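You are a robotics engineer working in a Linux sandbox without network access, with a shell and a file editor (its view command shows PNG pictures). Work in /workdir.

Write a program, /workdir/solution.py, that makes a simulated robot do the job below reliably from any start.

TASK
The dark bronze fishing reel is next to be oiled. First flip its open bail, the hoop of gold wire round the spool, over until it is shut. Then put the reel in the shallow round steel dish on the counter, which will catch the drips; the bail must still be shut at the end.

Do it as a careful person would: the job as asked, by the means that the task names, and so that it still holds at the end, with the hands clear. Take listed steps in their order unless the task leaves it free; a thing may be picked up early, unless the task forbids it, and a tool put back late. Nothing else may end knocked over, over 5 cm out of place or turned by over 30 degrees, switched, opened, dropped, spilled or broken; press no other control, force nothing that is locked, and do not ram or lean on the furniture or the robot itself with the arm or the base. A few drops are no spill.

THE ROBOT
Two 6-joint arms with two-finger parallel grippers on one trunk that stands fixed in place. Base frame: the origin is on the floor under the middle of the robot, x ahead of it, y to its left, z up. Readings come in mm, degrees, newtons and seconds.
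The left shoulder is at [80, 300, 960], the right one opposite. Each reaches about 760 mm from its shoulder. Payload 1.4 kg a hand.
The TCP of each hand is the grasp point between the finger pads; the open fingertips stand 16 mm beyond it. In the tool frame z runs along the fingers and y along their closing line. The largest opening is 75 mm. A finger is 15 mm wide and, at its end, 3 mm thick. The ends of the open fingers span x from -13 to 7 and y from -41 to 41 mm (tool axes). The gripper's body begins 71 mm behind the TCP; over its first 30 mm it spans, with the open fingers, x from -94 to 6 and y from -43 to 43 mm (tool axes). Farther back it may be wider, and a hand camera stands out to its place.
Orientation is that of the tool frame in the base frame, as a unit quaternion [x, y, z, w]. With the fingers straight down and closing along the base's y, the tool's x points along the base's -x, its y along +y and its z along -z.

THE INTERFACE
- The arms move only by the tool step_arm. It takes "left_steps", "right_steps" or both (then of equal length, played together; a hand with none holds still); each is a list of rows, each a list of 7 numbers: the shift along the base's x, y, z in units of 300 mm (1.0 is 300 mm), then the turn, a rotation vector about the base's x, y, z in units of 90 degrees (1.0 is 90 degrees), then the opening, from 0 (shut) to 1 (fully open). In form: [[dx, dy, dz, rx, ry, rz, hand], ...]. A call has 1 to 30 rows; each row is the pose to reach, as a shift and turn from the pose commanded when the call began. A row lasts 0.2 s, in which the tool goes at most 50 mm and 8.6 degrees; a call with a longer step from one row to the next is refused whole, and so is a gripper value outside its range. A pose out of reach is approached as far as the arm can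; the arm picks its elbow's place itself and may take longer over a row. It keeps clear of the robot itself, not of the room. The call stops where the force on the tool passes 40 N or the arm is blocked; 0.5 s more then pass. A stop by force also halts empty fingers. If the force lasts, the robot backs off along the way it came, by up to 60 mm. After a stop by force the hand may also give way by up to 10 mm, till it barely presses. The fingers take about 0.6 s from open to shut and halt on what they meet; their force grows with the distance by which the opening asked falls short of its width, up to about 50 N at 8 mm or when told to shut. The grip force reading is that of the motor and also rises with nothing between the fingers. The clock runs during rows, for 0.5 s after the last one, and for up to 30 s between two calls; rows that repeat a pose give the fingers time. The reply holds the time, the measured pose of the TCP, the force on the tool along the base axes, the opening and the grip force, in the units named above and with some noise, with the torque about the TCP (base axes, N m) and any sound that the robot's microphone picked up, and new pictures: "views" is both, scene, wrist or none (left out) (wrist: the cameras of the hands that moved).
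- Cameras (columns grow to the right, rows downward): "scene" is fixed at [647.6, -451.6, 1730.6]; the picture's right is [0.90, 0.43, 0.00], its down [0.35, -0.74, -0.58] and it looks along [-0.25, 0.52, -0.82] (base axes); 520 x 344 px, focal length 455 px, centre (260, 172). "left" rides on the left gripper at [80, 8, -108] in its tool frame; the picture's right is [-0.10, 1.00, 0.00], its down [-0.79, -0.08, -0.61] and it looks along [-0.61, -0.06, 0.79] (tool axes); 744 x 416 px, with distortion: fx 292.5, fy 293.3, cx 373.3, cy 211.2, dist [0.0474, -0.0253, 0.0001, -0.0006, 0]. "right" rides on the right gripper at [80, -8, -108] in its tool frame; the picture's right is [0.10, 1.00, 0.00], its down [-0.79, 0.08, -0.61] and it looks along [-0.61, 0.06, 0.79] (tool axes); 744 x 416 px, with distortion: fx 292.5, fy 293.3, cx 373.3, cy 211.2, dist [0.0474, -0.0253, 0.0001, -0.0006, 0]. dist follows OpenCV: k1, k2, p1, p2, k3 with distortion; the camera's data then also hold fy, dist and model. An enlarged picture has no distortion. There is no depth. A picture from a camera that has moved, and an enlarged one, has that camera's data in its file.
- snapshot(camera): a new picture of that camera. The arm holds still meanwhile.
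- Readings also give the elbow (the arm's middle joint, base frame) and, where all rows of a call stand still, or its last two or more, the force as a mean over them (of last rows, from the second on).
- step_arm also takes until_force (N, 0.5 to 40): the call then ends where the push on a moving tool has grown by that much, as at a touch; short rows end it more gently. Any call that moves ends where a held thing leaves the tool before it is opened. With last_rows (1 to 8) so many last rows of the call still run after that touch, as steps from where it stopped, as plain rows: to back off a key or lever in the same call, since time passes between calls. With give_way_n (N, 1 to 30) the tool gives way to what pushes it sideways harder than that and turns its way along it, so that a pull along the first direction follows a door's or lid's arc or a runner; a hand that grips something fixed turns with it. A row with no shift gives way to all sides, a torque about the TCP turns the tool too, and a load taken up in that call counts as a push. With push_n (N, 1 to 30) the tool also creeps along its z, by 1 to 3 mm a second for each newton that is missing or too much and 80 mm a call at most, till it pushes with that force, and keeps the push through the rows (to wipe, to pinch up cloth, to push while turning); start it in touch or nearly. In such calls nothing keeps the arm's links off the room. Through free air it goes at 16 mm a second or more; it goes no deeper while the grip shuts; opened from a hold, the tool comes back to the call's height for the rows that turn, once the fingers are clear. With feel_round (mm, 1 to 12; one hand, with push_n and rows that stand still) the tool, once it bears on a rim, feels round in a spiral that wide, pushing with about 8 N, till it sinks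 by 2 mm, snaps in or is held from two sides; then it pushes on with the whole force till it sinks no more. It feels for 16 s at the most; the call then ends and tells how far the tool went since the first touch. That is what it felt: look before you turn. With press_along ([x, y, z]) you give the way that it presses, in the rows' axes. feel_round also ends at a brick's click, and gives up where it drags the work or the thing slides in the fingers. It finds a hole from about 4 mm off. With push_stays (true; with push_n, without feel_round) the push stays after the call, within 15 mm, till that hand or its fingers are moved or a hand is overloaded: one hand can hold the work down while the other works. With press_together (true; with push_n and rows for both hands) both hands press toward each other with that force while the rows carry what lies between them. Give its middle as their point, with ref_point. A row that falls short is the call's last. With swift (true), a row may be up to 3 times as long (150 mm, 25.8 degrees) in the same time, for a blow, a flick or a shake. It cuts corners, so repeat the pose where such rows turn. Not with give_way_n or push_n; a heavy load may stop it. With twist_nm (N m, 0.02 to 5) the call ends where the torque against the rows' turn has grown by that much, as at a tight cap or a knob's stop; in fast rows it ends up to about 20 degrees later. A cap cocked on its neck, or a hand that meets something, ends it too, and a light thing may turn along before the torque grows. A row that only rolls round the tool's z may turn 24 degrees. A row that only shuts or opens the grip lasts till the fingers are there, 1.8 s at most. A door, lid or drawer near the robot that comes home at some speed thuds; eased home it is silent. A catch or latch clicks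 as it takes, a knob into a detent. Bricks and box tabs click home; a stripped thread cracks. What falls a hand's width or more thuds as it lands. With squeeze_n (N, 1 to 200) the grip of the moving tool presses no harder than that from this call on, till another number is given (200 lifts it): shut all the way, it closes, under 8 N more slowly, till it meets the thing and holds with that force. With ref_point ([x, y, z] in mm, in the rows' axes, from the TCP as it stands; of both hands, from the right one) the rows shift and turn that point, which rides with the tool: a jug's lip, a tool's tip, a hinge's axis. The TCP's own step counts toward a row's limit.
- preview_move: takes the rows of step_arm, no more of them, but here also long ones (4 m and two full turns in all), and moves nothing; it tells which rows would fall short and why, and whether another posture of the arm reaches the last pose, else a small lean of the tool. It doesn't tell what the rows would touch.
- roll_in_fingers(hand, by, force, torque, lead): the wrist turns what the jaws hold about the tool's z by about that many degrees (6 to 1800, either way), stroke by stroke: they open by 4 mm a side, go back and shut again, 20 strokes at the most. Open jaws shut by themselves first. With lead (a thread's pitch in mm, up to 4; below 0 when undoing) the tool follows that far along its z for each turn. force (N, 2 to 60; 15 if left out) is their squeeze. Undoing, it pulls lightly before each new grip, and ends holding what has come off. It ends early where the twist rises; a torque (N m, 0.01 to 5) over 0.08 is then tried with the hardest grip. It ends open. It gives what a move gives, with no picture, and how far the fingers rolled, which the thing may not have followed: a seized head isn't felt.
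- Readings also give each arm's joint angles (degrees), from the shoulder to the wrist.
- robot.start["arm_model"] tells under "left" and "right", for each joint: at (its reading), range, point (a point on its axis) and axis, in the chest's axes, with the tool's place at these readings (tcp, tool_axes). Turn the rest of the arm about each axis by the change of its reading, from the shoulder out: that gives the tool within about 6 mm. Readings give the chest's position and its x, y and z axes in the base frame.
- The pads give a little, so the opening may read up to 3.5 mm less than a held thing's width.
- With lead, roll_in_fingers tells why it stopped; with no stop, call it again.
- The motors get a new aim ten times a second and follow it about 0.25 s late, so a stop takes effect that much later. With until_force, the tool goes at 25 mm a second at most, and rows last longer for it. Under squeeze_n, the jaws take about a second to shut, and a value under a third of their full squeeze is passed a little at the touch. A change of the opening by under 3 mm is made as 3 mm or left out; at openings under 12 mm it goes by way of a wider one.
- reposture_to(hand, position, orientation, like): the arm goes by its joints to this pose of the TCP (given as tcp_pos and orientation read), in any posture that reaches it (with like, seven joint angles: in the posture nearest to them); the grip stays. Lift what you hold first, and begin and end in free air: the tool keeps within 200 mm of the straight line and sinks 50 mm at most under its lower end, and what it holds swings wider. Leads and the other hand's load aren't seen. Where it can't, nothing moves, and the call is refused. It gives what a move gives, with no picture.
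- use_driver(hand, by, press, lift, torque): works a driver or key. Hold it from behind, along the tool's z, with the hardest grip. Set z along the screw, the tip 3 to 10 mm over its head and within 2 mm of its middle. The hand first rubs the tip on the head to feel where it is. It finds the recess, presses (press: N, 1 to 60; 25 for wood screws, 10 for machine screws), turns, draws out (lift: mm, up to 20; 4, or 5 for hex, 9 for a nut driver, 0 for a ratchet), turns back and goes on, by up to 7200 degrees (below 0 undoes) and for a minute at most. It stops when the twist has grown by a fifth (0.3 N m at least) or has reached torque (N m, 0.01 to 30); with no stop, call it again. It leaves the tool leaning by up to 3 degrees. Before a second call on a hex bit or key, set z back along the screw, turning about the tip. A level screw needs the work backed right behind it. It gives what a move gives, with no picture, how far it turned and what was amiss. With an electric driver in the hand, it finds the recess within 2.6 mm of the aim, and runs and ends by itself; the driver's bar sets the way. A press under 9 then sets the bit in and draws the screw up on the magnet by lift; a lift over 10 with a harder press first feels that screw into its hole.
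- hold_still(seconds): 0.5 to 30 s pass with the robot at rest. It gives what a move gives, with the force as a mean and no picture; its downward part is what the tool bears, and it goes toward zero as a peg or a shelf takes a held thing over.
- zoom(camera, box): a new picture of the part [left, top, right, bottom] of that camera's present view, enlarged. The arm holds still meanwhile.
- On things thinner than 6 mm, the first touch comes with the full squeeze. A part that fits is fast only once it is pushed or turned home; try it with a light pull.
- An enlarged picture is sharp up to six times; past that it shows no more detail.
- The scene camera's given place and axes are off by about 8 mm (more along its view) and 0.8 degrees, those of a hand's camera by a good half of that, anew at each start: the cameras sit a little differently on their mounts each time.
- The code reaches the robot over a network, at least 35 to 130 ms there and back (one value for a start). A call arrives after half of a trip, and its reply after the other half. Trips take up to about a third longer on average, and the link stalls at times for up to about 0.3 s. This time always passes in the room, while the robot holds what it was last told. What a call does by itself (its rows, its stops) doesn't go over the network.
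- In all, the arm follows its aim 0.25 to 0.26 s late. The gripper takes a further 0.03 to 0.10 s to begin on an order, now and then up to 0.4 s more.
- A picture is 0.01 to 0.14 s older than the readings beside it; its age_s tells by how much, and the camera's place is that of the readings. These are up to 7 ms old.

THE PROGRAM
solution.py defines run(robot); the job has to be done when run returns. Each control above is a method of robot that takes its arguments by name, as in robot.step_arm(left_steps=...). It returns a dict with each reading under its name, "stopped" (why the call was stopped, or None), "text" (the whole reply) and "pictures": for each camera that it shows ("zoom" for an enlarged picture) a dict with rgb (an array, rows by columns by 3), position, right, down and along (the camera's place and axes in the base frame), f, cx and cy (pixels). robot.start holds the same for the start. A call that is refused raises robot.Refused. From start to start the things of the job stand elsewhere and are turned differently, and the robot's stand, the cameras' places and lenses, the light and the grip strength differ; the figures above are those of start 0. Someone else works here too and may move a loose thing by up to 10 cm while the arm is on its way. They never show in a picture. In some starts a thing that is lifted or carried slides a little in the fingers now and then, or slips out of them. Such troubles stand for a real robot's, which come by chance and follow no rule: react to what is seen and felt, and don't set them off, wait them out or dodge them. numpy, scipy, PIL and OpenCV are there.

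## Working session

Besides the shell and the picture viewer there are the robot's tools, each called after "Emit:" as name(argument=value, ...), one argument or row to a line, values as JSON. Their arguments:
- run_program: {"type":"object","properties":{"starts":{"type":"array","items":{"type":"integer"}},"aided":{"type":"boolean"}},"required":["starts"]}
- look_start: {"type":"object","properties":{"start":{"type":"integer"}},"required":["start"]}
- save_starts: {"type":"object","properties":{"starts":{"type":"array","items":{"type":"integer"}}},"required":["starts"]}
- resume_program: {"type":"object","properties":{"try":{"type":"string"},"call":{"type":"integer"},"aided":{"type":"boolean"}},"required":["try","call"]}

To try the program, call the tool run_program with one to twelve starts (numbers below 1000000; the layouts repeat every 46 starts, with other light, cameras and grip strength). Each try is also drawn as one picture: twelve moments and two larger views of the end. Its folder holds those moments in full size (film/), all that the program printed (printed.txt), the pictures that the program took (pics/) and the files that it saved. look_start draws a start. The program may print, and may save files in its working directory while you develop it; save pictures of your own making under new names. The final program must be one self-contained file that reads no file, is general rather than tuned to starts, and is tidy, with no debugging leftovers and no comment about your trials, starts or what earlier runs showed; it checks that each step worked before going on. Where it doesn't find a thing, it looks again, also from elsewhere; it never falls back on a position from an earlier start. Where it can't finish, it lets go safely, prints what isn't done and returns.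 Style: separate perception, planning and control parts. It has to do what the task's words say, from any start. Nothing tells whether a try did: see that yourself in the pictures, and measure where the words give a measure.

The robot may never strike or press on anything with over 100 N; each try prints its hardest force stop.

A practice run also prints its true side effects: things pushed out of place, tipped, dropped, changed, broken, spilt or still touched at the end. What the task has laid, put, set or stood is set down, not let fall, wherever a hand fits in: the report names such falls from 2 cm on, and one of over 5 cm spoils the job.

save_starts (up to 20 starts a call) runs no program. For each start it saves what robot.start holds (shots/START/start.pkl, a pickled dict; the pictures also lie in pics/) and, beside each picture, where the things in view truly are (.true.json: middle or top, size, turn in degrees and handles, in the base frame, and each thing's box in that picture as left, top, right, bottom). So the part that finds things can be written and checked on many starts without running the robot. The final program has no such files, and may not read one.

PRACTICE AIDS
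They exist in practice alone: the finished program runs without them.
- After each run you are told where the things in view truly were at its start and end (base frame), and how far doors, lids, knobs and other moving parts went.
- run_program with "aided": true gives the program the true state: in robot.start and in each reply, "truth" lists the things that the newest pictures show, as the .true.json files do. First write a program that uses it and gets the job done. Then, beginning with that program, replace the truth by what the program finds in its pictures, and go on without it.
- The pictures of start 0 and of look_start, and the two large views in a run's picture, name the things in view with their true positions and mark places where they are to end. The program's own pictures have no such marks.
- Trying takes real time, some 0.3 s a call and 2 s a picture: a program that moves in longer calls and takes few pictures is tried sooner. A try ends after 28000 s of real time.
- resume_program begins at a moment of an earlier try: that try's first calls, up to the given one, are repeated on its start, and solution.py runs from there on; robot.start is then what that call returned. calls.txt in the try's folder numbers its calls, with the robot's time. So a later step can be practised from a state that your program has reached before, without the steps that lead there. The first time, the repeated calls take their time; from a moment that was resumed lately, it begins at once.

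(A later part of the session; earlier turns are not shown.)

```bash
cd /workdir; cat src/s3*.py src/s4*.py
```

```text
# ======================================================================================
# Perception: fitting shapes to pictures
# ======================================================================================

Fit = namedtuple('Fit', 'pose information quality seen')


class Picture:
    """A picture with its camera's data and the camera's pose as the robot reports it."""

    def __init__(self, camera, data):
        self.camera, self.data, self.rgb = camera, data, data['rgb'].astype(np.float32)
        self.reported = shift(data['position']) @ aim(data['along'], data['right'])
        if camera in HANDS:
            self.joints = joint_angles(camera, self.reported @ inverse(CAMERA_MOUNT[camera]))

    def project(self, points):
        """Pixels of points in the camera's frame, and which of them fall in the picture."""
        data, depth = self.data, np.maximum(points[..., 2], 1e-3)
        x, y = np.clip(points[..., 0] / depth, -1.6, 1.6), np.clip(points[..., 1] / depth, -1.6, 1.6)
        if 'dist' in data:
            k1, k2, p1, p2, k3 = data['dist']
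            r = x * x + y * y
            x, y = (x * k + 2 * p1 * x * y + p2 * (r + 2 * x * x),
                    y * k + p1 * (r + 2 * y * y) + 2 * p2 * x * y)
        u, v = x * data['f'] + data['cx'] - .5, y * data.get('fy', data['f']) + data['cy'] - .5
        height, width = self.rgb.shape[:2]
        inside = (u >= 1) & (v >= 1) & (u <= width - 2) & (v <= height - 2) & (points[..., 2] > 0)
        return np.stack([u, v], -1).astype(np.float32), inside

    def sample(self, points, blur=0.):
        """The colours at a grid of points in the camera's frame, and which of them are seen."""
        pixels, inside = self.project(points)
        rgb = cv2.GaussianBlur(self.rgb, (0, 0), blur) if blur > .5 else self.rgb
        return cv2.remap(rgb, pixels, None, cv2.INTER_LINEAR, borderMode=cv2.BORDER_REPLICATE), inside


def tones_of(rgb, valid):
    """Brightness and colour measured against the picture's pale background, as in TONES."""
    brightness = rgb.mean(2)
    level = np.percentile(brightness[valid], 70) + 1e-3
    pale = valid & (brightness >= .8 * level - 1e-3) & (brightness < max(250, level + 1))
    white = np.median(rgb[pale], 0) + 1e-3
    rgb = rgb / (white / white.mean() * level)
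    colour = np.log(rgb + .2)
    return np.dstack([np.log(rgb + .12).mean(2) - .11, -2.5 * np.diff(colour)]).astype(np.float32)


def gradients(image, blur):
    image = cv2.GaussianBlur(image, (0, 0), blur)
    return cv2.Sobel(image, -1, 1, 0, scale=1 / 8), cv2.Sobel(image, -1, 0, 1, scale=1 / 8)


def edge_channels(tones, faint):
    """Edges by direction, with and without their sign; those below `faint` count less."""
    gx, gy = gradients(tones, .8)
    gain = 1 / np.sqrt((gx * gx + gy * gy).sum(2, keepdims=True) + faint ** 2)
    gx, gy = gx * gain, gy * gain
    return np.dstack([gx, gy, .7 * (gx * gx - gy * gy).sum(2), 1.4 * (gx * gy).sum(2)])


class View:
    """Part of a picture, redrawn as from an ideal camera that looks straight at it.

    Poses go in and out in the frame of the real camera. `hidden` lists clouds of points
    in that frame whose convex hulls cover what is looked for.
    """

    def __init__(self, picture, centre, radius, mm_per_pixel, hidden=()):
        self.frame, self.scale = aim(centre), mm_per_pixel
        self.size = 2 * round(radius / mm_per_pixel)
        self.focal, self.middle = norm(centre) / mm_per_pixel, (self.size - 1) / 2
        grid = (np.arange(self.size) - self.middle) / self.focal
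        rays = np.stack([*np.meshgrid(grid, grid), np.ones((self.size, self.size))], -1)
        self.rgb, valid = picture.sample(apply(self.frame, rays), .4 * picture.data['f'] / self.focal)
        mask = valid.astype(np.uint8)
        for cloud in hidden:
            cloud = apply(inverse(self.frame), cloud)
            cloud = cloud[cloud[:, 2] > 8]
            if len(cloud) > 2:
                cv2.fillConvexPoly(mask, cv2.convexHull(np.round(self.pixels(cloud)).astype(np.int32)), 0)
        self.valid = mask > 0
        self.tones = tones_of(self.rgb, self.valid) if self.valid.any() else self.rgb * 0

    def pixels(self, points):
        return points[..., :2] / np.maximum(points[..., 2:], 5) * self.focal + self.middle

    def edges(self):
        gx, gy = gradients(self.tones, 1.)
        gain = ndimage.binary_erosion(self.valid, iterations=2) / np.sqrt((gx * gx + gy * gy).sum(2) + .07 ** 2)
        return gx, gy, gain.astype(np.float32)

    def render(self, mesh, X, zoom):
        """The face seen at each pixel (-1 for none) with the mesh at X in this view's own frame."""
        middles = apply(X, mesh.middles)
        facing = ((mesh.normals @ X[:3, :3].T) * middles).sum(1) < 0
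        order = np.flatnonzero(facing)
        order = order[np.argsort(-middles[order, 2])]
        corners = (self.pixels(apply(X, mesh.corners)) + .5) * zoom - .5
        quads = np.round(corners * 16).astype(np.int32)[mesh.faces]
        image = np.full((self.size * zoom,) * 2, -1, np.int32)
        for face in order.tolist():
            cv2.fillConvexPoly(image, quads[face], face, 8, 4)
        return image, facing

    def outline(self, mesh, X):
        """The visible edge points: their indices, normals, lengths and the tone step across them."""
        zoom = max(1, round(self.scale / .5))
        image, facing = self.render(mesh, X, zoom)
        first, second = facing[mesh.flanks].T
        index = np.flatnonzero((first != second) | (first & mesh.seams))
        points = apply(X, mesh.points[index])
        pixels = self.pixels(points)
        along = self.pixels(points + mesh.pieces[index] @ X[:3, :3].T) - pixels
        normals, lengths = unit(np.c_[along[:, 1], -along[:, 0]]), norm(along) * self.scale
        keep = (pixels > 3).all(1) & (pixels < self.size - 4).all(1) & (lengths > .3) & (points[:, 2] > 20)
        depths = apply(X, mesh.corners)[:, 2][mesh.faces]
        planes = mesh.normals @ X[:3, :3].T
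        levels = (planes * apply(X, mesh.middles)).sum(1)
        tones = []
        for side in (1.4, -1.4):
            at = np.clip(np.round((pixels + .5) * zoom - .5 + side * normals), 0, len(image) - 1).astype(int)
            face = image[at[:, 1], at[:, 0]]
            depth = levels[face] / np.minimum((planes[face] * points).sum(1), -1e-6) * points[:, 2]
            depth = np.clip(depth, depths.min(1)[face], depths.max(1)[face])
            keep &= (face < 0) | (depth > points[:, 2] - 2.5) | (face[:, None] == mesh.flanks[index]).any(1)
            tones.append(TONES[np.where(face < 0, BACKGROUND, mesh.materials[face])])
        return index[keep], normals[keep], lengths[keep], (tones[0] - tones[1])[keep]

    def matches(self, mesh, X, reach):
        """For each outline point: its weight, and how well edges match at offsets across it."""
        index, normals, lengths, steps = self.outline(mesh, X)
        offsets = np.arange(-reach, reach + .1, .5)
        if not len(index):
            return index, normals, lengths, offsets, np.zeros((0, len(offsets)))
        pixels = self.pixels(apply(X, mesh.points[index]))
        probes = (pixels[:, None] + normals[:, None] * offsets[:, None]).astype(np.float32)
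        gx, gy, gain = (cv2.remap(image, probes, None, cv2.INTER_LINEAR) for image in self.edges)
        across = gx * normals[:, :1, None] + gy * normals[:, 1:, None]
        strength, across = norm(across), across * gain[..., None]
        sure = np.clip(norm(steps) / .8, 0, 1)
        score = (sure[:, None] * (across * unit(steps)[:, None]).sum(2)
                 + (1 - sure[:, None]) * .7 * (across * across).sum(2))
        peak = np.zeros(score.shape, bool)
        peak[:, 1:-1] = (strength[:, 1:-1] >= strength[:, :-2]) & (strength[:, 1:-1] > strength[:, 2:])
        seen = gain[:, len(offsets) // 2] > 0
        return index, normals, lengths * seen * (.4 + .6 * sure), offsets, np.maximum(score, 0) * peak

    def search(self, mesh, guesses):
        """Slide the mesh over the view in each guessed pose; gives (score, pose), best first."""
        channels = edge_channels(self.tones, .06) * ndimage.binary_erosion(self.valid)[..., None]
        spectrum, found = fft.rfft2(channels, axes=(0, 1)), []
        for guess in guesses:
            X = inverse(self.frame) @ guess
            faces, _ = self.render(mesh, X, 2)
            drawn = TONES[np.where(faces < 0, BACKGROUND, mesh.materials[faces])]
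            template = edge_channels(cv2.resize(drawn, self.valid.shape, interpolation=cv2.INTER_AREA), .12)
            product = (spectrum * fft.rfft2(template, axes=(0, 1)).conj()).sum(2)
            scores = fft.fftshift(fft.irfft2(product, s=self.valid.shape)) / (norm(template.ravel()) + 1e-6)
            row, column = np.array(np.unravel_index(scores.argmax(), scores.shape)) - self.size // 2
            found.append((scores.max(), self.frame @ aim([column, row, self.focal]) @ X))
        return sorted(found, key=lambda entry: -entry[0])

    def refine(self, mesh, start, spreads, expected, firmness):
        """Pull the outline onto the edges, weighed against the expected pose.

        `spreads` are the shrinking distances (pixels) within which edges are believed.
        `firmness`, like the result's information, is an inverse covariance in the mesh's frame.
        """
        X, expected = inverse(self.frame) @ start, inverse(self.frame) @ expected
        for spread in spreads:
            index, normals, weights, offsets, scores = self.matches(mesh, X, np.ceil(2.5 * spread) + 1)
            points = apply(X, mesh.points[index])
            pull = np.c_[normals, -(normals * points[:, :2]).sum(1) / points[:, 2]] * self.focal / points[:, 2:]
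            pull = pull @ X[:3, :3]
            jacobian = np.c_[np.radians(np.cross(mesh.points[index], pull)), pull]
            wanted, step = to_step(inverse(X) @ expected), np.zeros(6)
            for _ in range(5):
                misses = offsets - (jacobian @ step)[:, None]
                odds = scores ** 3 * np.exp(-.5 * (misses / spread) ** 2)
                weight = weights * odds.sum(1) / (odds.sum(1) + .08) / spread ** 2 / 20
                miss = (odds * misses).sum(1) / (odds.sum(1) + 1e-9)
                information = jacobian.T @ (jacobian * weight[:, None])
                step += np.linalg.solve(information + firmness,
                                        jacobian.T @ (weight * miss) + firmness @ (wanted - step))
            X = X @ to_pose(step)
        return Fit(self.frame @ X, information, *self.quality(mesh, self.frame @ X))

    def quality(self, mesh, X, names=None, slack=.9):
        """The share of the outline (of the named parts) that lies on edges, and its seen length."""
        reach = np.ceil(1.7 * slack / self.scale) + 1
        index, _, weights, offsets, scores = self.matches(mesh, inverse(self.frame) @ X, reach)
        if names:
            weights = weights * np.isin(mesh.names[index], names)
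        hits = (scores * np.exp(-.5 * (offsets * self.scale / slack) ** 2)).max(1)
        return (hits * weights).sum() / (weights.sum() + 1e-9), weights.sum()

    def read_bail(self, mesh, X, rotor):
        """The angles of bail and rotor that best explain the gold wire, or None if too little shows."""
        gold = cv2.GaussianBlur(self.tones[..., 2] + .5 * self.tones[..., 1], (0, 0), .7 / self.scale)
        gold = cv2.morphologyEx(gold, cv2.MORPH_TOPHAT, np.ones((round(7 / self.scale),) * 2))
        gold = np.minimum(1, 2 * cv2.GaussianBlur(np.minimum(gold, .8), (0, 0), .8 / self.scale))
        X = inverse(self.frame) @ X
        faces, _ = self.render(mesh, X, 1)
        depths = np.where((faces < 0) | (mesh.materials[faces] == GOLD), np.inf, apply(X, mesh.middles)[faces, 2])
        bails, rotors = np.array([BAIL_SHUT, BAIL_OPEN, BAIL_PRESSED]), np.arange(-180, 180)
        points = apply(X @ turn('z', -rotors) @ bail_frame(bails)[:, None], wire_points())
        pixels = self.pixels(points)
        u, v = np.moveaxis(np.clip(np.round(pixels), 0, self.size - 1).astype(int), -1, 0)
        lengths = (norm(np.gradient(pixels, axis=-2)) * self.scale
                   * (self.valid[v, u] & (points[..., 2] < depths[v, u] + 4)))
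        evidence = ((gold[v, u] - .4) * lengths).sum(-1) - 4 * np.tanh(abs(rotors - rotor) / 15)
        evidence = np.array([evidence[0], np.maximum(evidence[1], evidence[2] - 8)])
        state, angle = np.unravel_index(evidence.argmax(), evidence.shape)
        if evidence[state, angle] < 15 or evidence[1 - state].max() > evidence[state, angle] - 8:
            return None
        return int(bails[state]), int(rotors[angle])


# ======================================================================================
# Perception: what is believed about the robot's errors and the things
# ======================================================================================

# Mean and spread of each error of the readings, before anything has been seen.
ERRORS = {'scene': (np.zeros(6), [.9, .9, .9, 9, 9, 15])}
for _hand in HANDS:
    ERRORS[_hand, 'joints'] = (np.array([0, 1, -1.3, 1.8, 0, 0]), [1, .7, .7, 2, 2, 3])
    ERRORS[_hand, 'root'] = (np.zeros(3), [3, 2, 2])
    ERRORS[_hand, 'mount'] = (np.zeros(6), [.35, .35, .35, 3, 3, 5.5])
for _camera in ('scene', *HANDS):
    ERRORS[_camera, 'reel'] = (np.zeros(1), [.8])  # per cent by which a camera misjudges the distance
    ERRORS[_camera, 'dish'] = (np.zeros(1), [1.5])
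PICTURE_NOISE = np.diag(np.square([.5, .5, .5, .6, .6, .6]))


class Belief:
    """A Kalman filter over the errors of joints and cameras and the poses of reel and dish.

    A thing's pose is its anchor displaced by six states. The anchor of a held reel is
    given in the frame of the tool that holds it.
    """

    def __init__(self):
        blocks = {**ERRORS, 'reel': (np.zeros(6), np.ones(6)), 'dish': (np.zeros(6), np.ones(6))}
        ends = np.cumsum([len(mean) for mean, _ in blocks.values()])
        self.slots = {name: slice(end - len(blocks[name][0]), end) for name, end in zip(blocks, ends)}
        self.state = np.concatenate([mean for mean, _ in blocks.values()])
        self.covariance = np.diag(np.concatenate([spread for _, spread in blocks.values()]) ** 2)
        self.anchors, self.holder, self.bail, self.rotor = {}, None, BAIL_OPEN, 0
        self.joints, self.openings = {}, {}

    def part(self, name, state=None):
        return (self.state if state is None else state)[self.slots[name]]

    def tool(self, hand, joints=None, state=None):
        """Where the tool truly is when the joints read as given (or as they do now)."""
        joints = self.joints[hand] if joints is None else joints
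        return (shift(self.part((hand, 'root'), state))
                @ tool_pose(hand, joints + self.part((hand, 'joints'), state)))

    def readings_at(self, hand, T):
        """What the joints read when the tool truly is at T."""
        return joint_angles(hand, shift(-self.part((hand, 'root'))) @ T) - self.part((hand, 'joints'))

    def camera(self, picture, state=None):
        name = picture.camera
        if name == 'scene':
            return picture.reported @ to_pose(self.part('scene', state))
        return (self.tool(name, picture.joints, state) @ CAMERA_MOUNT[name]
                @ to_pose(self.part((name, 'mount'), state)))

    def place(self, name, state=None):
        placed = displaced(self.anchors[name], self.part(name, state))
        return self.tool(self.holder, None, state) @ placed if name == 'reel' and self.holder else placed

    def mesh(self, name):
        if name == 'reel':
            return reel_mesh(self.bail, self.rotor)
        return dish_mesh() if name == 'dish' else finger_mesh(round(self.openings[name]))

    def assume(self, name, T, spread, holder=None):
        """Start afresh with a thing at T, give or take a turn and a shift along the base's axes."""
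        covariance = np.diag(np.square(spread, dtype=float))
        if holder:
            into_tool = inverse(self.tool(holder))
            axes = np.kron(np.eye(2), into_tool[:3, :3])
            T, covariance = into_tool @ T, axes @ covariance @ axes.T
        if name == 'reel':
            self.holder = holder
        slot = self.slots[name]
        self.anchors[name], self.state[slot] = T, 0
        self.covariance[slot], self.covariance[:, slot] = 0, 0
        self.covariance[slot, slot] = covariance

    def doubt(self, name, spread):
        """Allow for a turn and a shift of about this size; a held reel turns about the TCP."""
        slot, lever = self.slots[name], np.eye(6)
        if name == 'reel' and self.holder:
            lever[3:, :3] = np.radians(np.cross(np.eye(3), self.anchors[name][:3, 3])).T
        self.covariance[slot, slot] += lever @ np.diag(np.square(spread, dtype=float)) @ lever.T

    def in_camera(self, picture, name, state=None):
        """The pose of a thing, or of a hand's fingers, in the frame of a picture's camera."""
        if name in HANDS:
            return inverse(self.camera(picture, state)) @ self.tool(name, picture.joints, state)
        X = inverse(self.camera(picture, state)) @ self.place(name, state)
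        return shift(X[:3, 3] * self.part((picture.camera, name), state) / 100) @ X

    def linearise(self, picture, name, state):
        X = self.in_camera(picture, name, state)
        columns = [to_step(inverse(X) @ self.in_camera(picture, name, state + nudge)) / .01
                   for nudge in np.eye(len(state)) * .01]
        jacobian = np.transpose(columns)
        return X, jacobian, jacobian @ self.covariance @ jacobian.T + PICTURE_NOISE

    def expect(self, picture, name):
        """A thing's expected pose in the camera, and the covariance of that in its own frame."""
        X, _, covariance = self.linearise(picture, name, self.state)
        return X, covariance

    def learn(self, picture, name, fit):
        state = self.state
        for _ in range(3):
            X, jacobian, before = self.linearise(picture, name, state)
            gain = self.covariance @ jacobian.T @ np.linalg.inv(before)
            state = self.state + gain @ (to_step(inverse(X) @ fit.pose) + jacobian @ (state - self.state))
        after = np.linalg.inv(np.linalg.inv(before) + fit.information)
        self.state, self.covariance = state, self.covariance - gain @ (before - after) @ gain.T
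```

```bash
cd /workdir; cat src/s5*.py src/s7*.py
```

```text
# ======================================================================================
# Perception: looking
# ======================================================================================

WINDOWS = list(itertools.product(range(380, 860, 150), range(-450, 451, 150)))
ON_COUNTER = {'reel': (1, 1, 12, 25, 25, 1), 'dish': (.3, .3, .1, 25, 25, .7)}
ANY_WAY_UP = (6, 6, 12, 25, 25, 4)
# The share of a thing's outline that must lie on edges, and the length of it that must show.
GOOD_FIT = {'reel': (.42, 100), 'dish': (.25, 100), **dict.fromkeys(HANDS, (.6, 100))}
GOOD_FIND = {'reel': (.46, 350), 'dish': (.39, 250)}
LEAST_LIKENESS = {'reel': 9, 'dish': 6}


def cube(centres, radii):
    corners = np.array(list(itertools.product((-.8, .8), repeat=3)))
    return centres[:, None] + np.reshape(radii, (-1, 1, 1)) * corners


def likely_steps(covariance):
    """Turns 10 degrees apart that cover a pose's uncertainty, each with the shift that goes with it."""
    variances, axes = np.linalg.eigh(covariance[:3, :3])
    reaches = np.minimum(np.sqrt(variances) / 4, 18)
    grid = np.array(list(itertools.product(*(range(-int(reach), int(reach) + 1) for reach in reaches))))
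    turns = 10 * grid[norm(grid / reaches) <= 1] @ axes.T
    return turns @ np.linalg.solve(covariance[:3, :3], covariance[:3])


class Eyes:
    """Takes pictures, and turns them into knowledge for the belief."""

    def __init__(self, robot, belief):
        self.robot, self.belief = robot, belief
        self.latest = {'scene': Picture('scene', robot.start['pictures']['scene'])}
        self.finger_looks = dict.fromkeys(HANDS, 0)
        self.bail_seen = False

    def snapshot(self, camera):
        self.latest[camera] = Picture(camera, self.robot.snapshot(camera=camera)['pictures'][camera])
        return self.latest[camera]

    def close_up(self, camera, name, margin):
        """A picture of the thing that is as large as the camera can make it, if it is in view."""
        belief = self.belief
        whole = self.latest.get(camera) or self.snapshot(camera)
        if camera in HANDS:
            whole = copy.copy(whole)
            whole.joints = belief.joints[camera]
        cloud = cube(apply(belief.in_camera(whole, name), belief.mesh(name).corners[::7]), margin)
        pixels, inside = whole.project(cloud.reshape(-1, 3))
        if inside.mean() < .2:
            return None
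        limit = np.array(whole.rgb.shape[1::-1])
        low, high = np.maximum(pixels.min(0), 0), np.minimum(pixels.max(0), limit)
        share = max(((high - low) / limit).max(), 1 / 6)
        if share > .8:
            return self.snapshot(camera)
        low = np.clip((low + high - share * limit) / 2, 0, limit * (1 - share))
        reply = self.robot.zoom(camera=camera, box=[int(edge) for edge in (*low, *(low + share * limit))])
        return Picture(camera, reply['pictures']['zoom'])

    def in_the_way(self, picture, name, distance):
        """Clouds of points, in the camera's frame, that may cover a thing that far from it."""
        belief, clouds = self.belief, []
        for hand in HANDS:
            if hand == picture.camera:
                tool = belief.tool(hand, picture.joints)
                clouds.append(apply(tool, list(itertools.product((-96, 10), (-66, 66), (-60, -100)))))
                if name != hand:
                    for _, corners in belief.mesh(hand).tubes:
                        clouds += [apply(tool, cube(piece, 3).reshape(-1, 3)) for piece in (corners[:24], corners[20:])]
            elif picture.camera == 'scene':
                joints = belief.joints[hand] + belief.part((hand, 'joints'))
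                centres, radii = arm_balls(hand, joints, round(belief.openings[hand]))
                clouds += list(cube(centres, radii + 3))
        if name == 'dish' and 'reel' in belief.anchors:
            clouds += [apply(belief.place('reel'), cube(corners, 3).reshape(-1, 3))
                       for part, corners in belief.mesh('reel').tubes if part != 'wire']
        camera = inverse(belief.camera(picture))
        return [cloud for cloud in (apply(camera, cloud) for cloud in clouds) if norm(cloud).min() < distance + 60]

    def fit(self, picture, name):
        """Fit the thing to the picture, near where it is expected."""
        expected, covariance = self.belief.expect(picture, name)
        mesh, hidden = self.belief.mesh(name), self.in_the_way(picture, name, norm(expected[:3, 3]))
        sight = aim(apply(expected, mesh.centre))[:3, :3]
        into_sight = sight.T @ expected[:3, :3]
        *across, depth = np.sqrt(np.diag(into_sight @ covariance[3:, 3:] @ into_sight.T))
        start = expected
        if max(across) > 2.5:
            guesses = [shift(sight[:, 2] * away) @ expected @ to_pose(step)
                       for step in (likely_steps(covariance) if name == 'reel' else np.zeros((1, 6)))
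                       for away in ((0, -1.2 * depth, 1.2 * depth) if depth > 5 else (0,))]
            view = View(picture, apply(expected, mesh.centre), mesh.radius + min(3 * max(across), 130), 2., hidden)
            start = view.search(mesh, guesses)[0][1]
        for scale, spreads in ((1., (3, 3, 2, 2, 1.5, 1.5)), (.5, (2.5, 2, 1.5, 1.2))):
            view = View(picture, apply(start, mesh.centre), mesh.radius, scale, hidden)
            fit = view.refine(mesh, start, spreads, expected, np.linalg.inv(covariance))
            start = fit.pose
        return fit, view

    def fit_with_bail(self, picture):
        """Fit the reel, trying out the bail and rotor as they seem to stand; tells if they were seen."""
        belief = self.belief
        fit, view = self.fit(picture, 'reel')
        for _ in range(3):
            angles = view.read_bail(belief.mesh('reel'), fit.pose, belief.rotor)
            if not angles or angles[0] == belief.bail and abs(angles[1] - belief.rotor) <= 2:
                break
            before, (belief.bail, belief.rotor) = (belief.bail, belief.rotor), angles
            other = self.fit(picture, 'reel')
            if other[0].quality < fit.quality - .02:
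                belief.bail, belief.rotor = before
                break
            fit, view = other
        return fit, bool(angles) and angles[0] == belief.bail and abs(angles[1] - belief.rotor) < 12

    def study(self, picture, name, demands=GOOD_FIT):
        """Learn from the picture if it shows the thing well; tells whether it did."""
        belief, (least_quality, least_seen) = self.belief, demands[name]
        before = belief.bail, belief.rotor
        fit, bail_seen = self.fit_with_bail(picture) if name == 'reel' else (self.fit(picture, name)[0], False)
        if fit.quality < least_quality or fit.seen < least_seen:
            belief.bail, belief.rotor = before
            return False
        self.bail_seen |= bail_seen
        belief.learn(picture, name, fit)
        return True

    def look(self, camera, name, margin=15, demands=GOOD_FIT):
        """Look for the thing where it is believed to be; tells whether it is there."""
        if camera in HANDS and self.finger_looks[camera] < 2 and self.belief.openings[camera] > 65:
            self.finger_looks[camera] += self.study(self.snapshot(camera), camera)
        picture = self.close_up(camera, name, margin)
        return picture is not None and self.study(picture, name, demands)

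    def sightings(self, picture, name, attitudes, windows):
        """The thing's best likeness in each of these attitudes near each of these places, best first."""
        mesh, camera, found = self.belief.mesh(name), self.belief.camera(picture), []
        for x, y in windows:
            near = apply(inverse(camera), cube(np.array([[x, y, attitudes[0][2, 3]]]), 70)[0])
            middle = near.mean(0)
            if not picture.project(near)[1].any() or unit(camera[:3, :3] @ middle)[2] > -.35:
                continue
            view = View(picture, middle, mesh.radius + 82, 2.4, self.in_the_way(picture, name, norm(middle)))
            for attitude in attitudes:
                poses = turn('z', np.arange(0, 360, 15 if name == 'reel' else 360)) @ attitude
                score, X = view.search(mesh, inverse(camera) @ shift([x, y, 0]) @ poses)[0]
                ray, place = (camera @ X)[:3, 3] - camera[:3, 3], camera @ X
                spot = camera[:3, 3] + ray * (attitude[2, 3] - camera[2, 3]) / ray[2]
                turned = poses[np.argmax((poses[:, :3, :3] * place[:3, :3]).sum((1, 2)))]
                if score > LEAST_LIKENESS[name] and abs(spot[:2] - [x, y]).max() < 130:
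                    found.append((score, pose(turned[:3, :3], spot)))
        places = []
        for _, place in sorted(found, key=lambda entry: -entry[0]):
            if all(norm(difference(other, place)) > 35 for other in places):
                places.append(place)
        return places[:3]

    def candidates(self, camera, name):
        """Poses worth a close look: where the thing last was, all over the counter, and toppled."""
        last = self.belief.place(name) if name in self.belief.anchors else None
        if last is not None:
            yield last
        picture = self.snapshot(camera)
        yield from self.sightings(picture, name, [RESTING if name == 'reel' else shift([0, 0, COUNTER])], WINDOWS)
        if name == 'reel' and last is not None:
            yield from self.sightings(picture, name, TOPPLED, [last[:2, 3]])

    def find(self, camera, name):
        """Search all that the camera sees of the counter; tells whether the thing was found."""
        belief, known = self.belief, copy.deepcopy(vars(self.belief))
        for place in self.candidates(camera, name):
            upright = name == 'dish' or angle_between(place[2, :3], RESTING[2, :3]) < 1
            belief.assume(name, place, ON_COUNTER[name] if upright else ANY_WAY_UP)
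            if self.look(camera, name, margin=35, demands=GOOD_FIND):
                return True
            vars(belief).update(copy.deepcopy(known))
        return False

    def plain_strip(self):
        """From where to where (along x) the counter round the dish is plain."""
        picture, middle = self.snapshot('scene'), self.belief.place('dish')[0, 3]
        xs, ys = middle + np.arange(-280, 281, 4.), np.arange(-450, 451, 6.)
        grid = np.stack(np.broadcast_arrays(xs[:, None], ys, COUNTER), -1)
        rgb, seen = picture.sample(apply(inverse(self.belief.camera(picture)), grid), .8)
        tones = np.ma.masked_invalid(np.where(seen[..., None], np.log(rgb + 10), np.nan))
        steps = tones[4:] - tones[:-4]
        edges = xs[2:-2][(abs(np.ma.median(steps, 1).filled(1)).max(1) > .03) | (steps.count(1)[:, 0] < 12)]
        return (min(edges[edges < middle].max(initial=middle - 230), middle - 35),
                max(edges[edges > middle].min(initial=middle + 230), middle + 25))


# ======================================================================================
# Control
# ======================================================================================

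FAST, CARRYING, SLOW = (32, 6), (16, 4), (7, 3)  # mm and degrees a row
LONGEST_ROW, MOST_ROWS = (48, 8.3), 30
FRICTION_LAG = np.array([.25, .55, .55, .45, .3, .35])  # degrees that a moving joint trails by


class Setback(Exception):
    """Something did not go as planned."""


class Arms:
    """Moves the tools to true poses, allowing for joint errors, friction and the reel's weight."""

    def __init__(self, robot, belief):
        self.robot, self.belief = robot, belief
        self.note(robot.start)
        self.grips = {hand: belief.openings[hand] for hand in HANDS}
        self.commands = {hand: tool_pose(hand, belief.joints[hand]) for hand in HANDS}
        self.bearing = dict.fromkeys(HANDS, 0.)
        self.adrift = set()  # hands whose commanded pose is only roughly known since a stop

    def note(self, reply):
        for hand in HANDS:
            rotation = Rotation.from_quat(reply[hand + '_orientation']).as_matrix()
            self.belief.joints[hand] = joint_angles(hand, pose(rotation, reply[hand + '_tcp_pos']))
            self.belief.openings[hand] = reply[hand + '_opening']

    def posture(self, hand):
        return joint_angles(hand, self.belief.tool(hand))

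    def droop(self, hand, joints):
        """How far each joint gives under the whole weight of the reel in this hand."""
        if self.belief.holder != hand:
            return np.zeros_like(joints)
        point = apply(inverse(self.belief.tool(hand)) @ self.belief.place('reel'), REEL_MASS_CENTRE)
        heights = apply(tool_pose(hand, joints[..., None, :] + np.eye(7, 6, -1) * .1), point)[..., 2]
        return DROOP * (heights[..., 1:] - heights[..., :1]) / np.radians(.1)

    def command(self, hand, aims, **options):
        """Send the motors through these poses."""
        rows = [self.commands[hand]]
        for target in aims:
            rows += list(between(rows[-1], target, *LONGEST_ROW))
        grip = float(np.clip(self.grips[hand] / FULL_OPENING, 0, 1))
        for first in range(1, len(rows), MOST_ROWS):
            batch = rows[first:first + MOST_ROWS]
            steps = [difference(self.commands[hand], row) for row in batch]
            steps = [[*map(float, step[3:] / 300), *map(float, step[:3] / 90), grip] for step in steps]
            reply = self.robot.step_arm(**{hand + '_steps': steps}, **options)
            self.note(reply)
            if reply['stopped'] or 'out of reach' in reply['text']:
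                self.lose_bearings(hand)
                raise Setback(f"the {hand} arm stopped short: {reply['stopped'] or 'out of reach'}")
            self.commands[hand] = batch[-1]

    def follow(self, hand, way, pace, bearing=None, **options):
        """Move the tool through true poses, ending with this share of the reel's weight borne."""
        joints = self.belief.joints[hand]
        rows = [tool_pose(hand, joints)]
        targets = tool_pose(hand, self.belief.readings_at(hand, np.asarray(way)))
        for target, following in zip(targets, [*targets[1:], None]):
            if following is None or len(between(rows[-1], following, *pace)) > 1:
                rows += list(between(rows[-1], target, *pace))
        rows = joint_angles(hand, np.array(rows))
        bearing = self.bearing[hand] if bearing is None else bearing
        droops = np.linspace(self.bearing[hand], bearing, len(rows))[:, None] * self.droop(hand, rows)
        lags = [joint_angles(hand, self.commands[hand]) - joints - droops[0]]
        for step in np.diff(rows, axis=0):
            lags.append(lags[-1] + (FRICTION_LAG * np.sign(step) - lags[-1]) * np.minimum(1, abs(step) / 2))
        self.bearing[hand] = bearing
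        self.command(hand, tool_pose(hand, np.clip(rows + droops + lags, JOINT_MIN + .5, JOINT_MAX - .5))[1:], **options)

    def swing(self, hand, posture):
        """Move straight, joint by joint, to a posture; for use high above all things."""
        self.follow(hand, tool_pose(hand, joint_line(self.posture(hand), posture)), FAST)
        self.rest()

    def settle(self, hand, target, tolerance=1.3, pace=SLOW):
        """Make up for what the tool still lags until it stands at the target."""
        for _ in range(3):
            miss = difference(self.belief.tool(hand), target)
            if max(norm(miss[3:]), norm(miss[:3])) < tolerance:
                break
            self.follow(hand, [target], pace)

    def go_limp(self, hand, pressing=0.):
        """Aim the motors at where the tool is (or that much lower), so that it carries nothing."""
        self.bearing[hand] = 0.
        target = raised(tool_pose(hand, self.belief.joints[hand]), -pressing)
        self.command(hand, between(self.commands[hand], target, *SLOW))

    def lose_bearings(self, hand):
        """After a stop or a lost load, the motors aim at about where the tool is."""
        self.commands[hand], self.bearing[hand] = tool_pose(hand, self.belief.joints[hand]), 0.
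        self.adrift.add(hand)

    def set_grip(self, hand, opening):
        self.grips[hand] = opening
        self.command(hand, [self.commands[hand]] * 2)

    def take_bearings(self, hand):
        """Make the commanded pose known again, by aiming the motors at just where the tool is."""
        if hand in self.adrift:
            self.adrift.remove(hand)
            now = self.robot.hold_still(seconds=.5)
            self.note(now)
            self.robot.reposture_to(hand=hand, position=now[hand + '_tcp_pos'], orientation=now[hand + '_orientation'],
                                    like=now[hand + '_joint angles'])
            self.commands[hand] = tool_pose(hand, self.belief.joints[hand])

    def rest(self, seconds=.5):
        self.note(self.robot.hold_still(seconds=seconds))
```

```bash
cd /workdir; cat src/s6*.py
```

```text
# ======================================================================================
# Planning: free space
# ======================================================================================

# What the planner knows: the poses of reel and dish, the angles of bail and rotor, the ways in
# which the reel will lie still, the places where it has been set down, the front and back of the
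# counter's plain strip, how far back the reel has been seen to lie (so that nothing else lies
# there), the errors of each arm's joint readings, and by how many degrees the joints may pass
# the limits for planning.
World = namedtuple('World', 'reel bail rotor attitudes visited dish strip farthest offsets leeway')

PLAN_MIN = np.array([-100., -70, 28, -82, -82, -112])
PLAN_MAX = np.array([100., 100, 160, 82, 82, 112])
EASY_MARGIN = np.array([20., 20, 36, 20, 20, 20])
PARKED = {hand: np.array([25. * side, -25, 80, 70, 0, 0]) for hand, side in SIDE.items()}
CLUTTER = ((70, 30), (125, 120))  # how far behind the strip other things may lie, and how high
FAR = 60.


def strain(world, hand, joints):
    """Grows as the joints near their limits, and is infinite beyond them."""
    read = joints - world.offsets[hand]
    room = np.minimum(read - PLAN_MIN, PLAN_MAX - read)
    cost = (np.maximum(0, 1 - room / EASY_MARGIN) ** 2 + np.maximum(0, -room) / 4).sum(-1)
    return np.where(room.min(-1) < -world.leeway, np.inf, cost)


def thinned(points, spacing):
    return points[np.unique(np.round(points / spacing), axis=0, return_index=True)[1]]


@functools.lru_cache(64)
def reel_tree(bail, rotor):
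    return cKDTree(thinned(reel_mesh(bail, rotor).points, 2.5))


def gap_to(tree, centres, radii, enough=FAR):
    distances = tree.query(centres, distance_upper_bound=enough + np.max(radii))[0]
    return np.minimum((distances - radii).min(-1), enough)


def gap_to_counter(centres, radii):
    return (centres[..., 2] - radii).min(-1) - COUNTER


def gap_to_dish(world, centres, radii):
    local = centres - world.dish[:3, 3]
    outside = np.maximum(0, [norm(local[..., :2]) - DISH_RADIUS, local[..., 2] - DISH_HEIGHT])
    return (np.hypot(*outside) - radii).min(-1)


def gap_to_clutter(world, centres, radii):
    gaps = [np.maximum(max(world.strip[1] + behind, world.farthest + 20) - centres[..., 0],
                       centres[..., 2] - COUNTER - height) for behind, height in CLUTTER]
    return (np.min(gaps, 0) - radii).min(-1)


def arm_gap(world, hand, joints, opening=FULL_OPENING):
    """How far the arm in these postures stays from the counter and all that lies on it."""
    centres, radii = arm_balls(hand, joints, opening)
    gaps = [gap_to_counter(centres, radii), gap_to_dish(world, centres, radii), gap_to_clutter(world, centres, radii)]
    if world.reel is not None:
        gaps.append(gap_to(reel_tree(world.bail, world.rotor), apply(inverse(world.reel), centres), radii))
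    return np.min(gaps, 0)


def can_pass(world, hand, tools, opening, gap):
    """Whether the arm reaches all these poses and keeps that far from everything but the reel."""
    joints = joint_angles(hand, np.asarray(tools))
    return (np.isfinite(strain(world, hand, joints)).all()
            and arm_gap(world._replace(reel=None), hand, joints, opening).min() > gap)


def joint_line(start, end):
    return np.linspace(start, end, int(abs(end - start).max() / 2.5) + 2)


def route(world, hand, start, end, opening):
    """Postures along a free way between two postures, or None."""
    def is_free(first, last):
        way = joint_line(first, last)
        gaps = arm_gap(world, hand, way, opening)
        travelled = np.r_[0, np.cumsum(norm(np.diff(tool_pose(hand, way)[:, :3, 3], axis=0)))]
        wanted = np.minimum(gaps[0] - 2 + travelled / 5, gaps[-1] - 2 + (travelled[-1] - travelled) / 5)
        return (gaps >= np.minimum(wanted, 30)).all()

    def exits(first, last):
        random = np.random.default_rng(0)
        stops = (first + (last - first) * random.uniform(0, .5, (300, 1)) + [0, -12, 0, 0, 0, 0]
                 + random.normal(0, 1, (300, 6)) * [6, 12, 18, 18, 12, 5])
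        stops = stops[np.isfinite(strain(world, hand, stops))]
        stops = stops[arm_gap(world, hand, stops) > 45]
        stops = stops[np.argsort(norm(stops - first) + norm(stops - last))]
        return [first, *itertools.islice((stop for stop in stops if is_free(first, stop)), 12)]

    if is_free(start, end):
        return joint_line(start, end)
    pairs = itertools.product(exits(start, end), exits(end, start))
    for first, last in sorted(pairs, key=lambda pair: norm(np.diff([start, *pair, end], axis=0)).sum()):
        if is_free(first, last):
            return np.concatenate([joint_line(start, first), joint_line(first, last), joint_line(last, end)])
    return None


def share_in_view(hand, tools, points):
    """The share of the points that the hand's camera sees past its own open fingers."""
    local = apply(inverse(tools @ CAMERA_MOUNT[hand]), points)
    x, y = np.moveaxis(local[..., :2] / np.maximum(local[..., 2:], 1e-3), -1, 0)
    behind_fingers = (y > 0) & (abs(abs(x) - .28 - .3 * y) < .05 + .35 * y)
    return ((abs(x) < 1.1) & (y > -.62) & (y < .4) & ~behind_fingers).mean(-1)


def viewpoints(world, hand, points, near, distance=220., gap=45.):
    """Postures near the given one, best first, from which the hand's camera sees the points."""
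    random = np.random.default_rng(0)
    joints = near + random.normal(0, 1, (6000, 6)) * random.uniform(.3, 2, (6000, 1)) * [10, 15, 25, 20, 20, 20]
    joints = joints[np.isfinite(strain(world, hand, joints))]
    tools = tool_pose(hand, joints)
    sight = apply(tools, CAMERA_MOUNT[hand][:3, 3]) - points.mean(0)
    cost = (6 * (1 - share_in_view(hand, tools, points)) + abs(norm(sight) - distance) / 60
            + 4 * np.maximum(0, .5 - unit(sight)[:, 2]) + norm(joints - near) / 60 + strain(world, hand, joints))
    joints = joints[np.argsort(cost)[:400]]
    return joints[arm_gap(world, hand, joints) > gap]


# ======================================================================================
# Planning: flips, grasps and carries
# ======================================================================================

Flip = namedtuple('Flip', 'hand stroke')  # tool poses in the reel's frame
Move = namedtuple('Move', 'hand grasp carry')
Grasp = namedtuple('Grasp', 'pose hold cost')  # the tool's pose in the reel's frame
Carry = namedtuple('Carry', 'way end target into_dish')  # the tool's way and last pose, and the reel's

# A part to hold the reel by: frames on it (x along the part), the angles round it and leans
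# along it from which the fingers may come, their opening, the part's width, the lever of the
# reel's weight that the pads bear without pivoting, and a cost.
Hold = namedtuple('Hold', 'frames arounds leans opening width lever cost')
SPOOL = shift([[0, 0, 14], [0, 0, 48]]) @ turn('y', -90)
STEM = shift([[50, 0, -22.4], [56, 0, -21.4]]) @ turn('y', -10)
HOLDS = [Hold(SPOOL, range(0, 360, 10), range(-90, 16, 15), FULL_OPENING, 57, 9, 0),
         Hold(STEM, (60, 70, 80), range(-45, 46, 15), 30., 12, 20, 2),
         Hold(STEM[1:], [*range(110, 360, 25), 0, 30], range(-60, 61, 20), 34., 11, 20, 6)]

STAND_OFF = 55.  # from how far back the fingers go straight in
CARRY_HEIGHT = 36.  # of the reel's lowest point
EASY_SAG = 8.  # with much more, the arm is hardly able to lift the reel
MOVE_COST = 5.


def in_cone(random, count, half_angle):
    """Random turns whose z axes lie within a cone round z."""
    tilt = np.degrees(np.arccos(random.uniform(np.cos(np.radians(half_angle)), 1, count)))
    return turn('z', random.uniform(0, 360, count)) @ turn('y', tilt) @ turn('z', random.uniform(0, 360, count))


def room_for_hand(bail, rotor, tools, opening):
    """How far (up to 10 mm) a hand with these poses in the reel's frame stays from the reel."""
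    balls = hand_balls(opening)
    return gap_to(reel_tree(bail, rotor), apply(tools, balls[:, :3]), balls[:, 3], 10)


def room_over_counter(tools, opening):
    balls = hand_balls(opening)
    return gap_to_counter(apply(tools, balls[:, :3]), balls[:, 3])


def rotor_load(tools, angles):
    """The torque on the rotor for each unit of torque on the bail when the shut fingers push the wire.

    Above zero the rotor bears on its anti-reverse catch; below, it would spin away from the fingers.
    """
    shares = np.linspace(0, 1, 14)
    blend = np.array([[(1 - u) * (1 - v), u * (1 - v), u * v, (1 - u) * v] for u in shares for v in shares])
    skin = thinned((blend @ finger_mesh(0).corners[finger_mesh(0).faces]).reshape(-1, 3), .7)
    wire = apply(inverse(tools) @ bail_frame(angles - 13), wire_points())
    distances, nearest = cKDTree(skin).query(wire, distance_upper_bound=16)
    closest = np.arange(len(wire)), distances.argmin(1)
    contact, finger = ((tools @ shift(point))[:, :3, 3] for point in (wire[closest], skin[nearest[closest]]))
    push = contact - finger
    return np.cross(contact, push)[:, 2] / np.cross(push, contact - bail_frame(0)[:3, 3])[:, 0]


@functools.lru_cache(None)
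def wire_pushes():
    """Ways for the shut fingertips to push the wire past its dead point, and a cost for each.

    A way is five tool poses in the rotor's frame, from behind the open wire to the stroke's end.
    """
    count, random = 8000, np.random.default_rng(0)
    touch = random.choice(wire_points()[abs(wire_points()[:, 0] - 14) < 21], count)
    inward = -unit(touch * [1.3, 0, 1])
    angles = np.linspace(BAIL_OPEN + np.degrees(17 / touch[:, 2]), 52, 5).T
    rolled = 90 + random.uniform(0, 1, (count, 1)) * (angles - 90)
    tools = bail_frame(rolled) @ (aim(inward) @ in_cone(random, count, 60))[:, None]
    tools[..., :3, 3] = (bail_frame(angles) @ shift(touch)[:, None])[..., :3, 3]
    slant = angle_between(tools[..., :3, 2], (bail_frame(angles)[..., :3, :3] @ inward[:, None, :, None])[..., 0])
    tools, slant = tools @ shift([2, 0, -8]), slant[:, 1:].max(1)
    tools, slant, angles, touch = (values[slant < 60] for values in (tools, slant, angles, touch))
    load = np.min([rotor_load(tools[:, stage], angles[:, stage]) for stage in (1, 2, 3)], 0)
    costs = (slant / 45) ** 2 + (touch[:, 0] / 35) ** 2 + (np.maximum(0, .2 - load) / .15) ** 2
    return tools[load > 0], costs[load > 0]


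@functools.lru_cache(None)
def all_strokes(rotor):
    """The pushes, in the reel's frame, in which the hand touches nothing but the wire."""
    tools, costs = wire_pushes()
    tools, gaps, keep = turn('z', -rotor) @ tools, np.full(len(tools), 10.), np.arange(len(tools))
    for bail, stage, back in [(BAIL_OPEN, 0, 0), (BAIL_SHUT, 4, 0), (25, 4, 0), (30, 3, 0), (50, 2, 0), (60, 1, 0),
                              (BAIL_OPEN, 0, 20), (BAIL_SHUT, 4, 20), (BAIL_OPEN, 0, STAND_OFF),
                              (BAIL_SHUT, 4, STAND_OFF)]:
        opening = FULL_OPENING if back == STAND_OFF else 0
        gaps[keep] = np.minimum(gaps[keep], room_for_hand(bail, rotor, backed(tools[keep, stage], back), opening))
        keep = keep[gaps[keep] > 4]
    return tools[keep], (costs + (10 - gaps) / 4)[keep]


def with_stand_offs(strokes):
    return np.concatenate([backed(strokes[..., :1, :, :], STAND_OFF), strokes,
                           backed(strokes[..., -1:, :, :], STAND_OFF)], -3)


def strokes_for(rotor, place):
    """The strokes, with their costs, that keep clear of the counter when the reel lies like this."""
    strokes, costs = all_strokes(4 * round(rotor / 4))
    ends = place @ with_stand_offs(strokes)[:, [0, 1, -2]]
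    keep = (room_over_counter(ends, 0).min(1) > 10) & (room_over_counter(ends[:, 0], FULL_OPENING) > 12)
    return strokes[keep], costs[keep]


@functools.lru_cache(None)
def all_grasps(bail, rotor):
    """The grasps for which the open fingers get in past the rest of the reel."""
    grasps = []
    for hold in HOLDS:
        frame, around, lean, roll = np.transpose(list(itertools.product(
            range(len(hold.frames)), hold.arounds, hold.leans, (0, 180))))
        tools = hold.frames[frame] @ turn('x', around) @ turn('y', lean) @ turn('z', roll) @ shift([7, 0, -2])
        gaps = np.min([room_for_hand(bail, rotor, backed(tools, back), hold.opening)
                       for back in (0, 10, 20, 35, STAND_OFF)], 0)
        grasps += [Grasp(tool, hold, hold.cost + (max(0, 8 - gap) / 3) ** 2)
                   for tool, gap in zip(tools, gaps) if gap > 3]
    return grasps


def holding_cost(grasp, place):
    """Grows where the reel's weight would pivot it between the pads, or the hand nears the counter."""
    tool = place @ grasp.pose
    lever = abs(np.cross(apply(place, REEL_MASS_CENTRE) - tool[:3, 3], [0, 0, -1]) @ tool[:3, 1]) / grasp.hold.lever
    room = room_over_counter(tool, grasp.hold.opening)
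    if lever > 2.5 or room < 6:
        return np.inf
    return grasp.cost + lever ** 2 + 25 * max(0, lever - 1.2) + (max(0, 16 - room) / 5) ** 2


def free_spots(world, attitude):
    """Poses in which the reel can be left on the plain strip, clear of the dish."""
    front, back = world.strip
    spots = shift([(x, y, 0) for x in np.arange(front + 45, back, 25) for y in range(-350, 351, 50)])
    spots = (spots[:, None] @ turn('z', range(0, 360, 15)) @ attitude).reshape(-1, 4, 4)
    points = thinned(reel_mesh(world.bail, world.rotor).points, 14)
    supports = apply(spots, points[apply(attitude, points)[:, 2] < COUNTER + 14])[..., 0]
    from_dish = norm(apply(spots, points)[..., :2] - world.dish[:2, 3]).min(1)
    return spots[(supports.min(1) > front + 15) & (supports.max(1) < back + 25) & (from_dish > DISH_RADIUS + 30)]


def seats(world):
    return shift([*world.dish[:2, 3], COUNTER]) @ turn('z', range(0, 360, 10)) @ SEATED


def lies_in_dish(world):
    """Whether the reel's weight is over the dish's floor and its body reaches down to that."""
    local = shift(-world.dish[:3, 3]) @ world.reel
    points = apply(local, reel_mesh(world.bail, world.rotor).corners)
    lowest = points[norm(points[:, :2]) < DISH_RADIUS - 10, 2].min(initial=np.inf)
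    return norm(apply(local, REEL_MASS_CENTRE)[:2]) < 28 and lowest < DISH_FLOOR + 7


def carry_ways(world, start, end):
    """The laden tool's poses from over one pose to over another: turning the short way, then the long."""
    points = apply(inverse(start) @ world.reel, thinned(reel_mesh(world.bail, world.rotor).points, 5))
    step = difference(start, end)
    for spin in (step[:3], step[:3] - 360 * unit(step[:3])):
        count = int(max(norm(step[3:]) / 20, norm(spin) / 6)) + 2
        way = np.array([displaced(start, np.r_[spin, step[3:]] * share) for share in np.linspace(0, 1, count)])
        way[:, 2, 3] += CARRY_HEIGHT - gap_to_counter(apply(way, points), 0)
        if gap_to_clutter(world, apply(way, points), 0).min() > -15:
            yield way


def handling_cost(world, hand, places, grasp):
    """The strain of picking the reel up or setting it down at these places."""
    joints = joint_angles(hand, places @ grasp.pose)
    cost = strain(world, hand, joints)
    near = np.isfinite(cost)
    tools = places[near] @ grasp.pose
    for other in (backed(tools, STAND_OFF), raised(tools, CARRY_HEIGHT)):
        cost[near] = np.maximum(cost[near], strain(world, hand, joint_angles(hand, other)))
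    cost[near] += np.maximum(0, sag(hand, joints[near], apply(places[near], REEL_MASS_CENTRE)) - EASY_SAG) ** 2
    return 2 * cost


class Planner:
    """Picks the next step: a flip, or a move into the dish or to a spot that brings it nearer.

    Each place where the reel could be put has a value for each state of the bail: the cost of
    finishing the job from there. Later steps get less leeway than the next one, as the reel
    never comes to lie quite as planned. Setbacks add leeway, and some chance to the costs, so
    that what went wrong is not just repeated.
    """

    def __init__(self, world, setbacks):
        self.world, self.later = world, world._replace(leeway=min(setbacks - 1, 3))
        self.whim, self.random = .7 * setbacks, np.random.default_rng(setbacks)
        groups = [seats(world), *(free_spots(world, attitude) for attitude in world.attitudes)]
        self.places, self.sizes = np.concatenate(groups), [len(group) for group in groups]
        kinds = np.repeat(range(len(groups)), self.sizes)
        self.in_dish = kinds == 0
        self.options, self.tables, self.values = {}, {}, {}
        self.evaluate(BAIL_SHUT, np.where(self.in_dish, 0, np.inf))
        if world.bail == BAIL_OPEN:
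            self.evaluate(BAIL_OPEN, np.where(kinds == 1, self.values[BAIL_SHUT] + self.flip_costs(), np.inf))

    def holding_costs(self, grasp):
        """Half the cost of a grasp at each place; the other half falls on the carry's other end."""
        costs = [holding_cost(grasp, attitude) / 2 for attitude in (RESTING, *self.world.attitudes)]
        balls = hand_balls(grasp.hold.opening)
        if gap_to_dish(self.world, apply(self.places[0] @ grasp.pose, balls[:, :3]), balls[:, 3]) < 2:
            costs[0] = np.inf
        return np.repeat(costs, self.sizes)

    def evaluate(self, bail, values):
        """Lower the places' values by what up to three moves make possible.

        The table has a row for each hand and grasp: the cost of holding the reel so at each place.
        """
        options, table = [], []
        for grasp in all_grasps(bail, self.world.rotor):
            costs = self.holding_costs(grasp)
            for hand in HANDS if np.isfinite(costs).any() else ():
                options.append((hand, grasp))
                table.append(costs + handling_cost(self.later, hand, self.places, grasp))
        table = np.array(table)
        for _ in range(3):
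            values = np.minimum(values, (MOVE_COST + table + (table + values).min(1, keepdims=True)).min(0))
        self.options[bail], self.tables[bail], self.values[bail] = options, table, values

    def flip_costs(self):
        strokes, costs = strokes_for(self.world.rotor, RESTING)
        some = np.argsort(costs)[:len(costs) // 2:max(1, len(costs) // 80)]
        tools = self.places[:, None, None] @ with_stand_offs(strokes[some])[:, [0, 1, -2]]
        return np.min([costs[some] + 2 * strain(self.later, hand, joint_angles(hand, tools)).max(2)
                       for hand in HANDS], 0).min(1, initial=np.inf)

    def onward_costs(self, bail):
        """The cost of carrying the reel to each place, and of going on from there."""
        reel = self.world.reel
        turning = angle_between(self.places[:, :3, 2] * [1, 1, 0], reel[:3, 2] * [1, 1, 0])
        distance, aside = norm(self.places[:, :3, 3] - reel[:3, 3]), self.places[:, 1, 3]
        repeats = sum(abs(self.places - place).max((1, 2)) < 1e-3 for place in self.world.visited)
        return self.values[bail] + distance / 400 + turning / 150 + (aside / 400) ** 2 + MOVE_COST * repeats

    def picking_costs(self, bail):
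        """For each hand and grasp, the cost of picking the reel up where it lies."""
        world, costs = self.world, []
        for hand, grasp in self.options[bail]:
            tools = np.array([backed(world.reel @ grasp.pose, back) for back in (0, 25, STAND_OFF)])
            cost = handling_cost(world, hand, world.reel[None], grasp)[0]
            if np.isfinite(cost) and can_pass(world, hand, tools, grasp.hold.opening, 4):
                costs.append(MOVE_COST + cost + holding_cost(grasp, world.reel) / 2)
            else:
                costs.append(np.inf)
        return np.array(costs)

    def ranked(self, costs, most):
        """The indices of the lowest finite costs."""
        order = np.argsort(costs + self.random.uniform(0, self.whim, len(costs)))[:most]
        return order[np.isfinite(costs[order])]

    def best_flip(self):
        world = self.world
        strokes, costs = strokes_for(world.rotor, world.reel)
        tools = world.reel @ with_stand_offs(strokes)
        costs = np.concatenate([costs + 2 * strain(world, hand, joint_angles(hand, tools)).max(1) for hand in HANDS])
        onward = self.picking_costs(BAIL_SHUT) + (self.tables[BAIL_SHUT] + self.onward_costs(BAIL_SHUT)).min(1)
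        for index in self.ranked(costs, 200):
            hand, which = HANDS[index // len(strokes)], index % len(strokes)
            if can_pass(world, hand, tools[which], 0, 8) and can_pass(world, hand, tools[which, :1], FULL_OPENING, 10):
                return costs[index] + onward.min(), Flip(hand, strokes[which])
        return np.inf, None

    def best_carry(self, hand, start, grasp):
        """Where and how to take the reel, from this pose of the tool, to set it down with that grasp."""
        world, opening, ends = self.world, grasp.hold.opening, self.places @ grasp.pose
        costs = self.holding_costs(grasp) + handling_cost(world, hand, self.places, grasp) + self.onward_costs(world.bail)
        for index in self.ranked(costs, 80):
            if can_pass(world, hand, [backed(ends[index], back) for back in (0, 25, STAND_OFF)], opening, 2):
                for way in carry_ways(world, start, ends[index]):
                    if can_pass(world, hand, way, opening, 8):
                        return costs[index], Carry(way, ends[index], self.places[index], self.in_dish[index])
        return np.inf, None

    def carry_in_hand(self, hand, tool, grasp):
        """The carry for a held reel. Where it has slid too far, it is left to settle back as it is let go."""
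        slide = difference(grasp.pose, inverse(self.world.reel) @ tool)
        for share in (1, .5, 0):
            carry = self.best_carry(hand, tool, grasp._replace(pose=displaced(grasp.pose, share * slide)))[1]
            if carry:
                return carry
        return None

    def best_move(self):
        bail, best = self.world.bail, (np.inf, None)
        picking = self.picking_costs(bail)
        hopes = picking + (self.tables[bail] + self.onward_costs(bail)).min(1)
        for index in self.ranked(hopes, 12):
            if hopes[index] >= best[0]:
                break
            hand, grasp = self.options[bail][index]
            cost, carry = self.best_carry(hand, self.world.reel @ grasp.pose, grasp)
            if picking[index] + cost < best[0]:
                best = picking[index] + cost, Move(hand, grasp, carry)
        return best

    def next_step(self):
        steps = [self.best_move()] if self.world.bail == BAIL_SHUT else [self.best_flip(), self.best_move()]
        return min(steps, key=lambda entry: entry[0])
```

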